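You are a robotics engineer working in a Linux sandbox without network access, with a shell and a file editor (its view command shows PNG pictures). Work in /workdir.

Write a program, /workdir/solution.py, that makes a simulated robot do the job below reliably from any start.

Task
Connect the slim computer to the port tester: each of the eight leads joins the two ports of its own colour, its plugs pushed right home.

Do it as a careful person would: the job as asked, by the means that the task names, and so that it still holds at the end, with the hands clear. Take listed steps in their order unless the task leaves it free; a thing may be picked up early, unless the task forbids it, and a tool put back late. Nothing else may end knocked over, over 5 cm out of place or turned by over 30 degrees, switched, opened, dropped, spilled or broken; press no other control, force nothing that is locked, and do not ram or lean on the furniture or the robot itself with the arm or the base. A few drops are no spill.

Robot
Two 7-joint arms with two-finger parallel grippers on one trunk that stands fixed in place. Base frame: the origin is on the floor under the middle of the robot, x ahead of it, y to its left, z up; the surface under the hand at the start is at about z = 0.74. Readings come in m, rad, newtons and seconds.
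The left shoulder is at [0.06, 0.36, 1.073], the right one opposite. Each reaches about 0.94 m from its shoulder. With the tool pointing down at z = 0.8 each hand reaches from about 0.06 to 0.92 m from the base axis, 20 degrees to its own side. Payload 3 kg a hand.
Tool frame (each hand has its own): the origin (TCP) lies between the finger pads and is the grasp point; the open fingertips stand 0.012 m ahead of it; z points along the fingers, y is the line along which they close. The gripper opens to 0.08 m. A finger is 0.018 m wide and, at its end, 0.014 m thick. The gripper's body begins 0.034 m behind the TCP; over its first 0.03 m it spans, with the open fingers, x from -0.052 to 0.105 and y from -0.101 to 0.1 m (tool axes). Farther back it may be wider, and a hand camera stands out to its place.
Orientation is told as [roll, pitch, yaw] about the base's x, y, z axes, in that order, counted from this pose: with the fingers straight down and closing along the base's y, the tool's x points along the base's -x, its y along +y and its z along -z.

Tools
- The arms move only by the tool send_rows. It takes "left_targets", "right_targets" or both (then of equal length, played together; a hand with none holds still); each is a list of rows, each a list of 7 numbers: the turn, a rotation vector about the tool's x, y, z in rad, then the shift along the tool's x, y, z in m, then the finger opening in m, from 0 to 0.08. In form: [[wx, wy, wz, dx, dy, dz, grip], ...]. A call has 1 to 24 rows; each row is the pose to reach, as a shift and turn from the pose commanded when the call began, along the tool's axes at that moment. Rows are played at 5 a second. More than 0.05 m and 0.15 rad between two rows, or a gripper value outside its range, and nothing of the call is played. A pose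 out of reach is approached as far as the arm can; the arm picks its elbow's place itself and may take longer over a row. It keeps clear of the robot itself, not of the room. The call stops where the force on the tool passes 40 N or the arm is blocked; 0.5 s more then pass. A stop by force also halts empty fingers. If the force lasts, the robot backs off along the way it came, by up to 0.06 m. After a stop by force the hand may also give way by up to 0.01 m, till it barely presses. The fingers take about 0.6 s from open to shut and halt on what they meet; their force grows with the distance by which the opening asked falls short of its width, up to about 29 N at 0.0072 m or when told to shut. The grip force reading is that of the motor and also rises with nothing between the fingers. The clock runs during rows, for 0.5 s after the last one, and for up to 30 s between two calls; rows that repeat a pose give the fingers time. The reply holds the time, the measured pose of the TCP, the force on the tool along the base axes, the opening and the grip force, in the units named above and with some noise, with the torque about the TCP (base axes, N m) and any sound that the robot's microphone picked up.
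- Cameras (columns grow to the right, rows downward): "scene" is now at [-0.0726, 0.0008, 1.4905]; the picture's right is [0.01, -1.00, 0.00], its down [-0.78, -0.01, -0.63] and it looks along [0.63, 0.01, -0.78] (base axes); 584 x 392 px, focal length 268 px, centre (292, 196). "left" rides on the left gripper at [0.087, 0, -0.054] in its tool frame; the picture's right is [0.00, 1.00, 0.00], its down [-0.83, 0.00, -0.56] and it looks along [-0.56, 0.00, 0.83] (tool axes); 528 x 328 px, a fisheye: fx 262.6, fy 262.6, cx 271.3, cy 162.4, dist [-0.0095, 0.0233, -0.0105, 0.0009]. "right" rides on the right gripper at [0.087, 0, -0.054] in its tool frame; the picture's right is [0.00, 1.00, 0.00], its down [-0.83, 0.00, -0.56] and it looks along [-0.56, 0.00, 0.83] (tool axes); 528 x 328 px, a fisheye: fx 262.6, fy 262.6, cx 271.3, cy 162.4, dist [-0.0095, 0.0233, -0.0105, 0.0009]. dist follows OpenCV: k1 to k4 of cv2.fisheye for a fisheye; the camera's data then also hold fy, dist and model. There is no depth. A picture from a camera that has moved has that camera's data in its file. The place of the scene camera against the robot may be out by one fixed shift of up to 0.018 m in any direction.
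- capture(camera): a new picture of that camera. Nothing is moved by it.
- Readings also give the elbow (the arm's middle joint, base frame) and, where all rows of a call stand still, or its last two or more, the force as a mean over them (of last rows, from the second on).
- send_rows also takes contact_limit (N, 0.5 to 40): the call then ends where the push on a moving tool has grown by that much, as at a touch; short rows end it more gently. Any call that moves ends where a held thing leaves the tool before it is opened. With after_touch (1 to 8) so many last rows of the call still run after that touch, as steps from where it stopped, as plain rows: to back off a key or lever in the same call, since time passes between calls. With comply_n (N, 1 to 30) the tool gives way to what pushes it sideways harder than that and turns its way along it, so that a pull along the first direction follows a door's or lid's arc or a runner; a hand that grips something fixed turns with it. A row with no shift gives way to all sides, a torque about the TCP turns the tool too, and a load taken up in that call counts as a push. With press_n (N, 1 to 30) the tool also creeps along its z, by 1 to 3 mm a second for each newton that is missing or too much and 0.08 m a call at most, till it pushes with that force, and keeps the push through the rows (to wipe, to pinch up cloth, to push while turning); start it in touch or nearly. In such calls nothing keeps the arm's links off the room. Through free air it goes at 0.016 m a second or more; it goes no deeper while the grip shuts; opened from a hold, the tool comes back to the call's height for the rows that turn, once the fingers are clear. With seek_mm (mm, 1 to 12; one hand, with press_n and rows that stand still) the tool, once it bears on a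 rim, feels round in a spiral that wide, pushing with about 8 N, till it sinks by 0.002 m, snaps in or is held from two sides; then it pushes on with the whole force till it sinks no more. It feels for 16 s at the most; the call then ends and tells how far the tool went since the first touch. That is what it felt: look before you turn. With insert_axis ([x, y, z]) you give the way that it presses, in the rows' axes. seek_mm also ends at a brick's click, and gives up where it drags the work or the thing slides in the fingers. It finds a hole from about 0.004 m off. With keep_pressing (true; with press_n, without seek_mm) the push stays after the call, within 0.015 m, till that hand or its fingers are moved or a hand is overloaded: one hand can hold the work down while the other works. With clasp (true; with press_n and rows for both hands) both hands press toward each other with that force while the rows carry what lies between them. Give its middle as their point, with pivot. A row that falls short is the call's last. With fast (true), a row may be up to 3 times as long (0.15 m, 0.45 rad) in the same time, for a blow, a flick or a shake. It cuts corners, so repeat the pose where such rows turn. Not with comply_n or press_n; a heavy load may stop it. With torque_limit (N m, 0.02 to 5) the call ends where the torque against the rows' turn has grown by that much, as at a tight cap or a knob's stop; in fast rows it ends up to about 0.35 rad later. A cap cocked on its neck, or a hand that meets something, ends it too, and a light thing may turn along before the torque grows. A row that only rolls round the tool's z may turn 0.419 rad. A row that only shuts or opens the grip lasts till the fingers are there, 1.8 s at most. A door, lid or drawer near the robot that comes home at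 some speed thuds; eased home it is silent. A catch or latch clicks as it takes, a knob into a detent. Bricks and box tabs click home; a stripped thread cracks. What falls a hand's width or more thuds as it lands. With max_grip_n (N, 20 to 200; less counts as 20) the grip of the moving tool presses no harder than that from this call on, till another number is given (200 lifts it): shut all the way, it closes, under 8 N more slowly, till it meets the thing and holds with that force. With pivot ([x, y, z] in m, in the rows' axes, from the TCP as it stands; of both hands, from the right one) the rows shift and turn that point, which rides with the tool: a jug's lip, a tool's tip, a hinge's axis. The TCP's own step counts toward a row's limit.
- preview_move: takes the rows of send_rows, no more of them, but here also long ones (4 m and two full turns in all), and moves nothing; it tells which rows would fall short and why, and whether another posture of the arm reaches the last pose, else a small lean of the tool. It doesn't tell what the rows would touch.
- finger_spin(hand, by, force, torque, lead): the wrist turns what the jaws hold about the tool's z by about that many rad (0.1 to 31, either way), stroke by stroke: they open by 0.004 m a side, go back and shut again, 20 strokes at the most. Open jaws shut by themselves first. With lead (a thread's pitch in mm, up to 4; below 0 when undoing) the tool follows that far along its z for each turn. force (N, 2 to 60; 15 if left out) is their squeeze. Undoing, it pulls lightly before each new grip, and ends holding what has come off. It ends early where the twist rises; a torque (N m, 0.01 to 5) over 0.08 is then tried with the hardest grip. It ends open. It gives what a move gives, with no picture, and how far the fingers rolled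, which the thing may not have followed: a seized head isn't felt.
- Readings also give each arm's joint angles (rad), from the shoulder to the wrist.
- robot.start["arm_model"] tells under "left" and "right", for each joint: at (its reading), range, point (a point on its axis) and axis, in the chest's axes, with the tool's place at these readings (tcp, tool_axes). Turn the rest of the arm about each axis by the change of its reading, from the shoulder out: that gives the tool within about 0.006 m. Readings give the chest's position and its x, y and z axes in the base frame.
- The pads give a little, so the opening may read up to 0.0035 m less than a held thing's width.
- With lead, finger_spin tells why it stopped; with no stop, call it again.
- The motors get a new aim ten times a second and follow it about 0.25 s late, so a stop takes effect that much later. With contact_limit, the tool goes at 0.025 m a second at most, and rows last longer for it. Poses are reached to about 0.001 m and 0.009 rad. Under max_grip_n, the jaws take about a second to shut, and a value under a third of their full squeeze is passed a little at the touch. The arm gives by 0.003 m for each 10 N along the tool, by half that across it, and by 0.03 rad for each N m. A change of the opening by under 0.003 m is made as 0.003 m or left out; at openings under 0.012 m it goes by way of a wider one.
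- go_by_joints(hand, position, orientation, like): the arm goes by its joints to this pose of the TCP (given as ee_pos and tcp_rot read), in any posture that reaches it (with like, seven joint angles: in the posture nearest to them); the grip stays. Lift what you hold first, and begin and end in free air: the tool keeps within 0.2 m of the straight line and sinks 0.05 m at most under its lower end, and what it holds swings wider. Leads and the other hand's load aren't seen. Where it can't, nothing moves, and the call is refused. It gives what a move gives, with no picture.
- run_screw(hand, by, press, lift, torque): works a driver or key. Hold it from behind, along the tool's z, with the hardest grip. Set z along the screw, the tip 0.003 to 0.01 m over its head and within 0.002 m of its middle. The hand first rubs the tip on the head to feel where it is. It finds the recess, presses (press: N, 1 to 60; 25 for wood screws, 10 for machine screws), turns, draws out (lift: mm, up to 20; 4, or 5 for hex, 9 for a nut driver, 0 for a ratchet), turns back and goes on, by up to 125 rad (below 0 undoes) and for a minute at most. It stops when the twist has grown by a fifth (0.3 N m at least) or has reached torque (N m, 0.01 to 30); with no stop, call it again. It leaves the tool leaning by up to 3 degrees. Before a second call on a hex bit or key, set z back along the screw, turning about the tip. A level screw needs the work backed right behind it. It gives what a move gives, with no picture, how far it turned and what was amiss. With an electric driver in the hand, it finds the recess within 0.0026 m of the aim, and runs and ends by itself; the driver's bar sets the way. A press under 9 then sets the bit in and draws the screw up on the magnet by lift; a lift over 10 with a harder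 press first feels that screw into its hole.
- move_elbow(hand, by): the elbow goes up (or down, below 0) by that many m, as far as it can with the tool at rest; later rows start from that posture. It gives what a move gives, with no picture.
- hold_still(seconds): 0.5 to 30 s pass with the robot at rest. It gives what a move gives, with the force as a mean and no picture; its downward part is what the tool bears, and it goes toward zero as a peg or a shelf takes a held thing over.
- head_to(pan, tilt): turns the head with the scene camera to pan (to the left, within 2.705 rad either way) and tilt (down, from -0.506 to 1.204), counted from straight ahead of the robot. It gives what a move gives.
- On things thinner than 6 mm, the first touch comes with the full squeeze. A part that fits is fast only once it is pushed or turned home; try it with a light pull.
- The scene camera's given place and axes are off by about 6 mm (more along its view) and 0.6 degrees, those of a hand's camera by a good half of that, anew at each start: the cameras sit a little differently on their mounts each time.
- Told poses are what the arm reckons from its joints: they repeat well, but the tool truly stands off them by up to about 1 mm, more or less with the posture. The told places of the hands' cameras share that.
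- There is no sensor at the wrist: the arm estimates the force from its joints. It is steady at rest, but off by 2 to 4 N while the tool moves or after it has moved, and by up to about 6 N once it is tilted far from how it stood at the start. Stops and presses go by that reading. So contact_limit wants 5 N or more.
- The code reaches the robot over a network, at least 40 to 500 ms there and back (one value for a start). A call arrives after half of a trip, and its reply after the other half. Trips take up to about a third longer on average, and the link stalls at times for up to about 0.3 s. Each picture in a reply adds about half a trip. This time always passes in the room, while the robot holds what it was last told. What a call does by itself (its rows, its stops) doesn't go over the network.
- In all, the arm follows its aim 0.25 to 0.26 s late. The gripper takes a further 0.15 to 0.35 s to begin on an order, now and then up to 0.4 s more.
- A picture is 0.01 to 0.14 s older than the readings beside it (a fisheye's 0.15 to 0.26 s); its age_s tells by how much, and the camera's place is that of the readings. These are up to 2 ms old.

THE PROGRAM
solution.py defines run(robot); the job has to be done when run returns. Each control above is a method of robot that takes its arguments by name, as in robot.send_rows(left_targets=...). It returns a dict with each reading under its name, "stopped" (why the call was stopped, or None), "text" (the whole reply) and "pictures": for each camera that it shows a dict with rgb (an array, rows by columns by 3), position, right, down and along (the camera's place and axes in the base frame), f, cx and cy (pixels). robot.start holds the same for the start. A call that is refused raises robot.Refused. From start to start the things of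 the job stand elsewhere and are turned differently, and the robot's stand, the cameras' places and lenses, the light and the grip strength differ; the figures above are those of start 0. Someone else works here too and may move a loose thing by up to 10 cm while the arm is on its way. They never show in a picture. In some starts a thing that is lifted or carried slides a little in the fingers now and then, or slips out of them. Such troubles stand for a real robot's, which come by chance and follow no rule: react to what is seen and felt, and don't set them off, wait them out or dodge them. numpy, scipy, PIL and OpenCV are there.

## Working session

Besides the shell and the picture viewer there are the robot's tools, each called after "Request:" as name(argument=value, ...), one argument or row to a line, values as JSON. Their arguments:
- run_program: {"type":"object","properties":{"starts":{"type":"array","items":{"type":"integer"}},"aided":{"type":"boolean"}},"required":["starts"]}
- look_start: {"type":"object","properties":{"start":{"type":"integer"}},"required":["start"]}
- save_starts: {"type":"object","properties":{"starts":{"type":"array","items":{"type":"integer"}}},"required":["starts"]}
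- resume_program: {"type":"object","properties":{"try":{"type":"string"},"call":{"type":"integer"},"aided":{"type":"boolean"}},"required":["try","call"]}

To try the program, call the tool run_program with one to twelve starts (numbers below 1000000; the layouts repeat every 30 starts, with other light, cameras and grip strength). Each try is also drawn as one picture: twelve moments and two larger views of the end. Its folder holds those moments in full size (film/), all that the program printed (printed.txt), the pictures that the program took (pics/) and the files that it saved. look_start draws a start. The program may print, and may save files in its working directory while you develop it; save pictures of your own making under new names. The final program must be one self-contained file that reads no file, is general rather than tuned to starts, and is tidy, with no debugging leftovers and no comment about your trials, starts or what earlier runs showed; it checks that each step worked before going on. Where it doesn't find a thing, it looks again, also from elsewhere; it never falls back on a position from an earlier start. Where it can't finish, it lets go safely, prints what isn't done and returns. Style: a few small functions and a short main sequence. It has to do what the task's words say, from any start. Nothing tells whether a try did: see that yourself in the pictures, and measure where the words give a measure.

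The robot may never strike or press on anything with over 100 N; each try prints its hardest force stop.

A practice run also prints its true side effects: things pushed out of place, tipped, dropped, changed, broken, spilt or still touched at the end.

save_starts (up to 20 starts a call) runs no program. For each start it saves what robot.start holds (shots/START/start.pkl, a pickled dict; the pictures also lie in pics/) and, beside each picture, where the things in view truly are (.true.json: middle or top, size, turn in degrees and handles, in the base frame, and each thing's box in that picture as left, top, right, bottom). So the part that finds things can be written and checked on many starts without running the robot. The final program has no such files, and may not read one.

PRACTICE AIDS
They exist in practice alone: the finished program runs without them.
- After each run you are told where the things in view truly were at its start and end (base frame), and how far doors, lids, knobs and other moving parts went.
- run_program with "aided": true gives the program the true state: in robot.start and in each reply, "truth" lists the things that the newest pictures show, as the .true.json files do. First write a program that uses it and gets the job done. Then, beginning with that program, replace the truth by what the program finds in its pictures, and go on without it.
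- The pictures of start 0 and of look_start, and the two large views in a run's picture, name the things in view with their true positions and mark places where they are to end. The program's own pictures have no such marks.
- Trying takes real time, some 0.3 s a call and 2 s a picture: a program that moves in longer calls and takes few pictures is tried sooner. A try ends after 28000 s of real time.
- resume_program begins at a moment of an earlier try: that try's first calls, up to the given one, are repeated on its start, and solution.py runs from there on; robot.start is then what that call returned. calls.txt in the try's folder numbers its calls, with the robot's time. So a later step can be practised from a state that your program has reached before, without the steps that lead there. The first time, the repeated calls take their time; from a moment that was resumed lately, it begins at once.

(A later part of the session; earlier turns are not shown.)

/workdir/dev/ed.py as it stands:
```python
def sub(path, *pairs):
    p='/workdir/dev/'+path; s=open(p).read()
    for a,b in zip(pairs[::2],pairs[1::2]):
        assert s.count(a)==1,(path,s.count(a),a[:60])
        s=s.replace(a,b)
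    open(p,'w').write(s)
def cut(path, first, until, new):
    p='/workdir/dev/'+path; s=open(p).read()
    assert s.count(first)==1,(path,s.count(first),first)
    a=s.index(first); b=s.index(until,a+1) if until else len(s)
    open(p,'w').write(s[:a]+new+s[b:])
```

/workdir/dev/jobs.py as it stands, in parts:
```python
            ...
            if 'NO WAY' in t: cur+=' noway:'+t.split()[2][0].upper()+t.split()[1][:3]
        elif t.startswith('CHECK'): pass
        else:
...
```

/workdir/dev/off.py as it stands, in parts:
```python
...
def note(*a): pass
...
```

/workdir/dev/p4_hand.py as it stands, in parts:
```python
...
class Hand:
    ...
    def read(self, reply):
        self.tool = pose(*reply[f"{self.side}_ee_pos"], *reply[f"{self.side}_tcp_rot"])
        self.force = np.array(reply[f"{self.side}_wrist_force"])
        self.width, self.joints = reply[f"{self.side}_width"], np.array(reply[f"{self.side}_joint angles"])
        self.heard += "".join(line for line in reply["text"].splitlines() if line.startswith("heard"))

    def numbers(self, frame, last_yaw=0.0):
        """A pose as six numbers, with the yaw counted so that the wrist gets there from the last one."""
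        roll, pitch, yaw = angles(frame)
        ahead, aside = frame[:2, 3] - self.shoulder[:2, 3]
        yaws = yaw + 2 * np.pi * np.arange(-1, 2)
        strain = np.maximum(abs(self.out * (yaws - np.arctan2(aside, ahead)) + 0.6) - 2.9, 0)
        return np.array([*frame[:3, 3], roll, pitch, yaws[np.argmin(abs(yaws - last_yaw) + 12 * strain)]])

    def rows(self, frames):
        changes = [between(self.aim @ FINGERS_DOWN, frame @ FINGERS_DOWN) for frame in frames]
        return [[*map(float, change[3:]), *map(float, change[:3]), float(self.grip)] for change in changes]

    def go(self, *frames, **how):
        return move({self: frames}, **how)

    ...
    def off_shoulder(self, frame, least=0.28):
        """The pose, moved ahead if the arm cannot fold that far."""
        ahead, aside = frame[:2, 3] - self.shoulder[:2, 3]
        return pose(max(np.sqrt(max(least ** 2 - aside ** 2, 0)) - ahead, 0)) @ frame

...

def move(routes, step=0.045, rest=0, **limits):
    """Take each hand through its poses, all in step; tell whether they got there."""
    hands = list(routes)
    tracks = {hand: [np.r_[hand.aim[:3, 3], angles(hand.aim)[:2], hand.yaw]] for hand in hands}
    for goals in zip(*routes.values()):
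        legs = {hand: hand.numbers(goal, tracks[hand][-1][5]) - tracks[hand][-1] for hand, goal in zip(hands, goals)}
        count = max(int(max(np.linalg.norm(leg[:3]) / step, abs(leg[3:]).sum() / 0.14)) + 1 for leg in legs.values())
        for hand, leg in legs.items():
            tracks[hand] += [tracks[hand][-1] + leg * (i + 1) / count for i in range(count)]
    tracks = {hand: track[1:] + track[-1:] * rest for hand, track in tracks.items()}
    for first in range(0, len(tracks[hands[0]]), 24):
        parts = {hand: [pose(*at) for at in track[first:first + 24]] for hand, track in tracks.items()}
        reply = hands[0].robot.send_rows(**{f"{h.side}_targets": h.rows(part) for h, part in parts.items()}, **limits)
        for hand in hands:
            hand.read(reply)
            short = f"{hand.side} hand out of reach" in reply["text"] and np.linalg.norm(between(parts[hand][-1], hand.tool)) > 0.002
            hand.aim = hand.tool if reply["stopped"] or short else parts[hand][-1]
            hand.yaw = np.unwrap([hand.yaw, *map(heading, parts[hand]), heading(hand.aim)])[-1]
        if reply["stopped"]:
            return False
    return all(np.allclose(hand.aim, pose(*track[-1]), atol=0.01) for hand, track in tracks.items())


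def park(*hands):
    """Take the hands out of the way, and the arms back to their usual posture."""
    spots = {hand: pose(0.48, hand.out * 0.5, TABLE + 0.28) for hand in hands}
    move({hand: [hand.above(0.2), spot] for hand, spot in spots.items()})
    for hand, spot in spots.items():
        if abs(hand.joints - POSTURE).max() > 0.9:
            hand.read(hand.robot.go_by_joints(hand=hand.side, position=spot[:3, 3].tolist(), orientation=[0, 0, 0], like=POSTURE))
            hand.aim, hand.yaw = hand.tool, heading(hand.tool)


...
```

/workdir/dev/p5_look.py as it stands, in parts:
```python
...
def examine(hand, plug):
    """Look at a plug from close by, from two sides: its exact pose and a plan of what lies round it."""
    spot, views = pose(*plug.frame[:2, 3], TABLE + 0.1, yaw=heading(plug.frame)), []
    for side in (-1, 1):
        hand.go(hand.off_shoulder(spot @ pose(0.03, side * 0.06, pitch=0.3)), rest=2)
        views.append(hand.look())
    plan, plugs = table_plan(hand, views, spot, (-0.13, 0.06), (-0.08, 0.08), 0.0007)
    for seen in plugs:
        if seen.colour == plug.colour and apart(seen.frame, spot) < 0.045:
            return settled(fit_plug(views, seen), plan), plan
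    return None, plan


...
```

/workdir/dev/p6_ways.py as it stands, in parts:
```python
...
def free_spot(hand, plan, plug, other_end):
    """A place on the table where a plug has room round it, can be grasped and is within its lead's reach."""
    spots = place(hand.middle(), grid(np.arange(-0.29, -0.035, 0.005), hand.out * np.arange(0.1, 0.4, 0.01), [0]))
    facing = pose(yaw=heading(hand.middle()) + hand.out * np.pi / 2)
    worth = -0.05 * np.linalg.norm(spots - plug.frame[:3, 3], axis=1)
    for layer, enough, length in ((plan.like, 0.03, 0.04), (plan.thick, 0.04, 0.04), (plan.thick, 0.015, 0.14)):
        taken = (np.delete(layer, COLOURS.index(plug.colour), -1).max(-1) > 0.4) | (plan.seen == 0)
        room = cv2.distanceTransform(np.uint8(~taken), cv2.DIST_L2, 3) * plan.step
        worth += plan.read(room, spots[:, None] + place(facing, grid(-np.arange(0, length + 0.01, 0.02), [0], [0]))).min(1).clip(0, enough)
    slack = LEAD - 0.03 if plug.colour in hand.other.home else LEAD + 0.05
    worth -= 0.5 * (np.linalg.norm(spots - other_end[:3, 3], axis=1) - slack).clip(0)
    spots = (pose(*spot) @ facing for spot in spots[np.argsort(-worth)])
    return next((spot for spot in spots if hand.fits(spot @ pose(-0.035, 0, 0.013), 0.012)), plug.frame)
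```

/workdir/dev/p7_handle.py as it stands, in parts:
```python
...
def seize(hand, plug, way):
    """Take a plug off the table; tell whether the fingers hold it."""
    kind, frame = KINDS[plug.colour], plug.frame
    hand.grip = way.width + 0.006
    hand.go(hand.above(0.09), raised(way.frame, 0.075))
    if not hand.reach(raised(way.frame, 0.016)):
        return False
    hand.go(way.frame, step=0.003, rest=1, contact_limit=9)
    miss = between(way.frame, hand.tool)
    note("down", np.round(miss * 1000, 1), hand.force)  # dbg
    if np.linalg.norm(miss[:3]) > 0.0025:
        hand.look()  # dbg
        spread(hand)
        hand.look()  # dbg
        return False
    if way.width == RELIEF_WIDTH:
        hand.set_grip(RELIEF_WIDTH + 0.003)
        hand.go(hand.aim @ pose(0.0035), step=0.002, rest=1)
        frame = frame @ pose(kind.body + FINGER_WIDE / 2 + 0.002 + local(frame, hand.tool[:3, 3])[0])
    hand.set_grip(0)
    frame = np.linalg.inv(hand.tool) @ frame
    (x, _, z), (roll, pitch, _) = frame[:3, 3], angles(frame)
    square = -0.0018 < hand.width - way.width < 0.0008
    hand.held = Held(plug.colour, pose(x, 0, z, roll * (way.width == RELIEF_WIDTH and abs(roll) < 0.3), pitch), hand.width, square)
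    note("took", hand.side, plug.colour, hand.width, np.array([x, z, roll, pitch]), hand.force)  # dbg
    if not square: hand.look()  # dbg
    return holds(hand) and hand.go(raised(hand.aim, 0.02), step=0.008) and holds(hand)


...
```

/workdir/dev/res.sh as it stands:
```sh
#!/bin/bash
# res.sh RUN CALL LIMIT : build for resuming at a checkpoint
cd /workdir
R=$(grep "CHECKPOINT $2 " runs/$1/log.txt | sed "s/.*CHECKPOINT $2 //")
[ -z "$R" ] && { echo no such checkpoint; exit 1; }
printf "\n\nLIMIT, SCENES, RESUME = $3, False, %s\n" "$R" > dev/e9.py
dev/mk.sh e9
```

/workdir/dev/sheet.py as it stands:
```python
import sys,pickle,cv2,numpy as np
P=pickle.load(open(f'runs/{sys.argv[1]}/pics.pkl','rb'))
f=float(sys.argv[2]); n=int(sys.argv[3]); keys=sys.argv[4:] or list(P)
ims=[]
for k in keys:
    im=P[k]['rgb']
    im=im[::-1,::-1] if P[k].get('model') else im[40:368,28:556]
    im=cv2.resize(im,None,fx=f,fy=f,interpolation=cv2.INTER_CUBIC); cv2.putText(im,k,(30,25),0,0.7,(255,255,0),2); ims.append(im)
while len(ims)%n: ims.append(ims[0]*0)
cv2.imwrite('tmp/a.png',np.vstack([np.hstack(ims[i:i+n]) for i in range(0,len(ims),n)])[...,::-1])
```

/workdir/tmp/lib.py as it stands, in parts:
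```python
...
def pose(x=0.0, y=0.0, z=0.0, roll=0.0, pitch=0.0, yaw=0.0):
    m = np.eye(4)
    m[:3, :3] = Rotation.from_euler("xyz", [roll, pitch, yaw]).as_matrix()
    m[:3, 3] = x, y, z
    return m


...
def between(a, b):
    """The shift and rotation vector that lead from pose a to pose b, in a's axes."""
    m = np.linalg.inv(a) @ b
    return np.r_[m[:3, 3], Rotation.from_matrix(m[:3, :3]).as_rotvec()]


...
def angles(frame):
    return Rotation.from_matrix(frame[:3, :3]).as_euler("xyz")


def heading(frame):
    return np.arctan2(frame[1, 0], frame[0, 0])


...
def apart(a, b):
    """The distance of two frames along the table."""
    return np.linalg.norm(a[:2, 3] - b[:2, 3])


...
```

View /workdir/tmp/a.png

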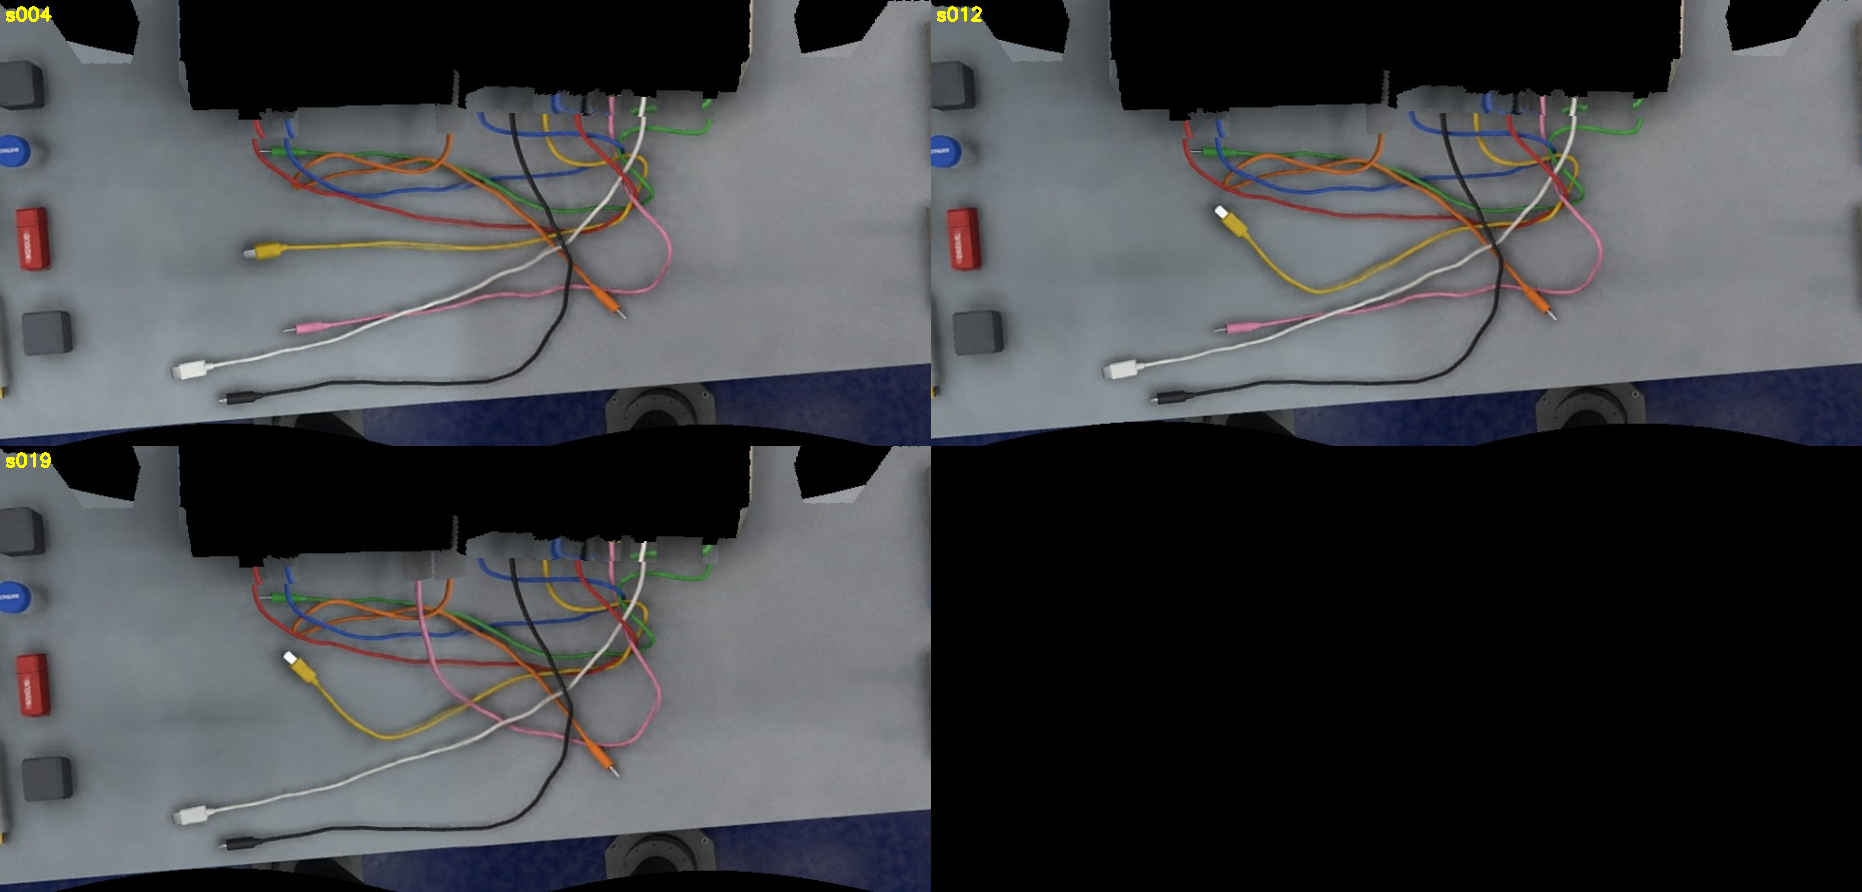

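```bash
cd /workdir; grep -E "put|took|end yellow|end green" runs/020_start60/log.txt | cut -c1-150; python3 dev/sheet.py 020_start60 1.2 3 4 6 7
```

```text
[6 t=593 p4]   end yellow left 1.42 [-0.165  0.22   1.6  ] insert 0.0 -0.39
[6 t=593 p4]   end green left 1.08 [-0.059  0.209  1.4  ] rake 4.3 2.51
[16 t=612 p6] took left yellow 0.0125 [ 0.0204 -0.0064  1.5688  0.007 ] [-1.   0.5  0. ]
[20 t=617 p7] put [ 0.4608  0.2031  0.7543  0.     -0.007   1.4868] [ 0.2 -0.5  0.2 -0.  -3.  -1.8] 0.0125
[33 t=636 p12]   end yellow left 1.47 [-0.129  0.179  0.72 ] insert 0.0 1.47
[33 t=636 p12]   end green left 1.18 [-0.06   0.205  1.46 ] rake 4.3 2.46
[43 t=655 p14] took left pink 0.0086 [ 0.0218 -0.0112 -0.002  -0.    ] [-1.9 -0.4  0.3]
[71 t=689 p19]   end yellow left 1.45 [-0.128  0.179  0.72 ] insert 0.0 1.47
[71 t=689 p19]   end green left 1.16 [-0.06   0.205  1.46 ] rake 4.3 2.46
[82 t=712 p21] took right orange 0.0088 [ 0.0209 -0.0111  0.0069  0.0672] [-0.4  0.2  1.3]
```

View /workdir/tmp/a.png

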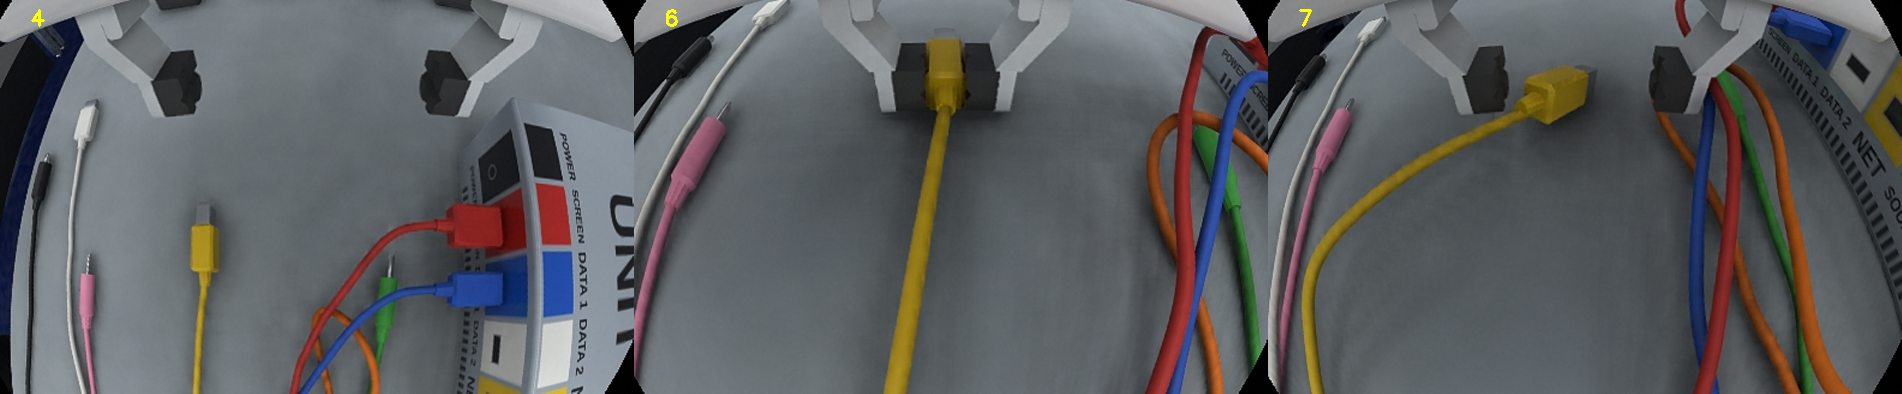

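```bash
cd /workdir; python3 - <<'E'
import sys; sys.path.insert(0,'/workdir/dev')
from ed import *
cut('p4_hand.py','def move(','def park','''def move(routes, step=0.045, rest=0, **limits):
    """Take each hand through its poses, all in step; tell whether they got there."""
    hands = list(routes)
    tracks = {hand: [np.r_[hand.aim[:3, 3], angles(hand.aim)[:2], hand.yaw]] for hand in hands}
    for goals in zip(*routes.values()):
        legs = {hand: hand.numbers(goal, tracks[hand][-1][5]) - tracks[hand][-1] for hand, goal in zip(hands, goals)}
        count = max(int(max(np.linalg.norm(leg[:3]) / step, abs(leg[3:]).sum() / 0.14)) + 1 for leg in legs.values())
        for hand, leg in legs.items():
            tracks[hand] += [tracks[hand][-1] + leg * (i + 1) / count for i in range(count)]
    tracks = {hand: [pose(*at) for at in track[1:] + track[-1:] * rest] for hand, track in tracks.items()}
    for first in range(0, len(tracks[hands[0]]), 22):
        parts = {hand: track[first:first + 22] for hand, track in tracks.items()}
        reply = hands[0].robot.send_rows(**{f"{h.side}_targets": h.rows(part) for h, part in parts.items()}, **limits)
        if not all([hand.played(part, reply) for hand, part in parts.items()]):
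            return False
    return True


''')
sub('p4_hand.py','''    def go(self,''','''    def played(self, frames, reply):
        """Take in the reply to these poses; tell whether the hand went all the way."""
        self.read(reply)
        short = f"{self.side} hand out of reach" in reply["text"] and np.linalg.norm(between(frames[-1], self.tool)) > 0.003
        self.aim = self.tool if reply["stopped"] or short else frames[-1]
        self.yaw = np.unwrap([self.yaw, *map(heading, frames), heading(self.aim)])[-1]
        return not (reply["stopped"] or short)

    def go(self,''',
'''        ahead, aside = frame[:2, 3] - self.shoulder[:2, 3]
        yaws = yaw + 2 * np.pi * np.arange(-1, 2)
        strain = np.maximum(abs(self.out * (yaws - np.arctan2(aside, ahead)) + 0.6) - 2.9, 0)
''','''        yaws = yaw + 2 * np.pi * np.arange(-1, 2)
        strain = np.maximum(abs(self.out * (yaws - self.bearing(frame)) + 0.6) - 2.9, 0)
''','''    def numbers(self,''','''    def bearing(self, frame):
        """The direction from the shoulder to a pose."""
        ahead, aside = frame[:2, 3] - self.shoulder[:2, 3]
        return np.arctan2(aside, ahead)

    def numbers(self,''')
sub('p5_look.py','''    for side in (-1, 1):
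        hand.go(hand.off_shoulder(spot @ pose(0.03, side * 0.06, pitch=0.3)), rest=2)
''','''    stand = spot @ (pose(-0.045, yaw=np.pi) if np.cos(heading(spot) - hand.bearing(spot)) < -0.7 else pose(0.03))
    for side in (-1, 1):
        hand.go(hand.off_shoulder(stand @ pose(0, side * 0.06, pitch=0.3)), rest=2)
        note("   joints", hand.joints)  # dbg
''')
sub('p6_ways.py','''    worth -= 0.5 * (np.linalg.norm(spots - other_end[:3, 3], axis=1) - slack).clip(0)
''','''    span = np.linalg.norm(spots - other_end[:3, 3], axis=1)
    worth -= 0.5 * (span - slack).clip(0) + 0.15 * (apart(plug.frame, other_end) - span).clip(0)
''')
sub('p7_handle.py','note("down", np.round(miss * 1000, 1), hand.force)','note("down", np.round(miss * 1000, 1), hand.force, hand.joints)')
sub('jobs.py',"elif t.startswith('CHECK'): pass","elif t.startswith(('CHECK','joints')): pass\n        elif t.startswith('off'):\n            v=[abs(float(x)) for x in re.findall(r'-?[\\d.]+',t)]; cur+=' '+t if max(v)>4 else ''")
E
dev/res.sh 018_start60 430 12
```

```text
(no output)
```

Request:
resume_program(
  try="018_start60",
  call=430,
)

```text
start 60: the program ran to its end; ended at 1133 s after 355 calls; force stops 0; side effects: none; picture: runs/021_start60/film.png
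truly, at the start (base frame, m): black test lead middle [0.322, 0.001, 0.742]; black test plug middle [0.313, 0.305, 0.746], turned 2.0 degrees; black test plug middle [0.331, -0.302, 0.746], turned -178.0 degrees; red test lead middle [0.451, 0.037, 0.744]; red test plug middle [0.428, 0.338, 0.745], turned 5.0 degrees; red test plug middle [0.49, -0.262, 0.746], turned -165.0 degrees; blue test lead middle [0.522, 0.017, 0.742]; blue test plug middle [0.509, 0.319, 0.744], turned 3.0 degrees; blue test plug middle [0.536, -0.285, 0.744], turned -177.0 degrees; white test lead middle [0.349, 0.093, 0.742]; white test plug middle [0.346, 0.395, 0.744], turned 1.0 degrees; white test plug middle [0.352, -0.21, 0.744], turned -179.0 degrees; yellow test lead middle [0.463, -0.037, 0.743]; yellow test plug middle [0.453, 0.265, 0.746], turned 3.0 degrees; yellow test plug middle [0.471, -0.339, 0.746], turned -177.0 degrees; green test lead middle [0.572, 0.007, 0.742]
truly, at the end (base frame, m): black test lead middle [0.381, 0.041, 0.75]; black test plug middle [0.313, 0.293, 0.746], turned 2.0 degrees; black test plug middle [0.603, -0.047, 0.782], turned -96.0 degrees; red test lead middle [0.493, 0.054, 0.755]; red test plug middle [0.606, 0.259, 0.782], turned -93.0 degrees; red test plug middle [0.597, -0.107, 0.782], turned -95.0 degrees; blue test lead middle [0.532, 0.025, 0.755]; blue test plug middle [0.596, 0.255, 0.746], turned -62.0 degrees; blue test plug middle [0.607, -0.018, 0.782], turned -94.0 degrees; white test lead middle [0.49, 0.054, 0.758]; white test plug middle [0.602, 0.199, 0.782], turned -93.0 degrees; white test plug middle [0.591, -0.166, 0.782], turned -96.0 degrees; yellow test lead middle [0.477, 0.029, 0.75]; yellow test plug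 middle [0.44, 0.302, 0.747], turned 41.0 degrees; yellow test plug middle [0.603, -0.077, 0.782], turned -97.0 degrees; green test lead middle [0.524, -0.038, 0.752]
```

```bash
cd /workdir; python3 dev/jobs.py 021_start60; wc -l dev/p[0-9]_*.py
```

```text
== 021_start60
6 p4 Lyel insert 0.0: fit0.84 move(1.2 b20) w12.5 put
32 p12 Lpin insert 1.0: fit0.78 insert(1.0 b21) w8.8 OK-0.5
68 p19 Lyel insert 0.0: fit0.84 move(2.0 b20) w12.5 put
94 p27 Lyel insert 0.0: fit0.85 insert(2.5 b20) w12.5 put
121 p35 Lyel insert 0.8: fit0.84 move(2.8 b20) w12.5 put
149 p43 Lyel insert 0.8: fit0.84 insert(3.3 b20) w12.5 put
177 p51 Lyel insert 1.6: fit0.83 move(3.6 b20) w12.5 <stopped in row 4 (left hand): the force on the tool changed by as much> put
204 p59 Lyel insert 1.6: fit0.85 insert(4.1 b20) w12.5 put
232 p67 Rora insert 1.07: fit0.83 up[0.9, 2.3] insert(1.0 b21) w8.8 OK0.8
271 p74 Lgre rake 4.3: fit0.58 rake <pop | stopped in row 7 (left hand): the force on the tool changed by a> dn6.1 len0.087 <pop>
   293 EMPTY? left red 0.0
   293 EMPTY? left blue 0.0
293 p82 Lred insert 0.06: fit0.89 insert(0.06 b27) w19.2 OK0.7
326 p89 Lwhi insert 0.0: fit0.87 insert(0.0 b23) w15.3 OK-1.0
   355 Not plugged in on the left: black, blue, yellow, green
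  176 dev/p1_core.py
  115 dev/p2_box.py
  165 dev/p3_plug.py
  166 dev/p4_hand.py
   72 dev/p5_look.py
   87 dev/p6_ways.py
  132 dev/p7_handle.py
   91 dev/p8_main.py
 1004 total
```

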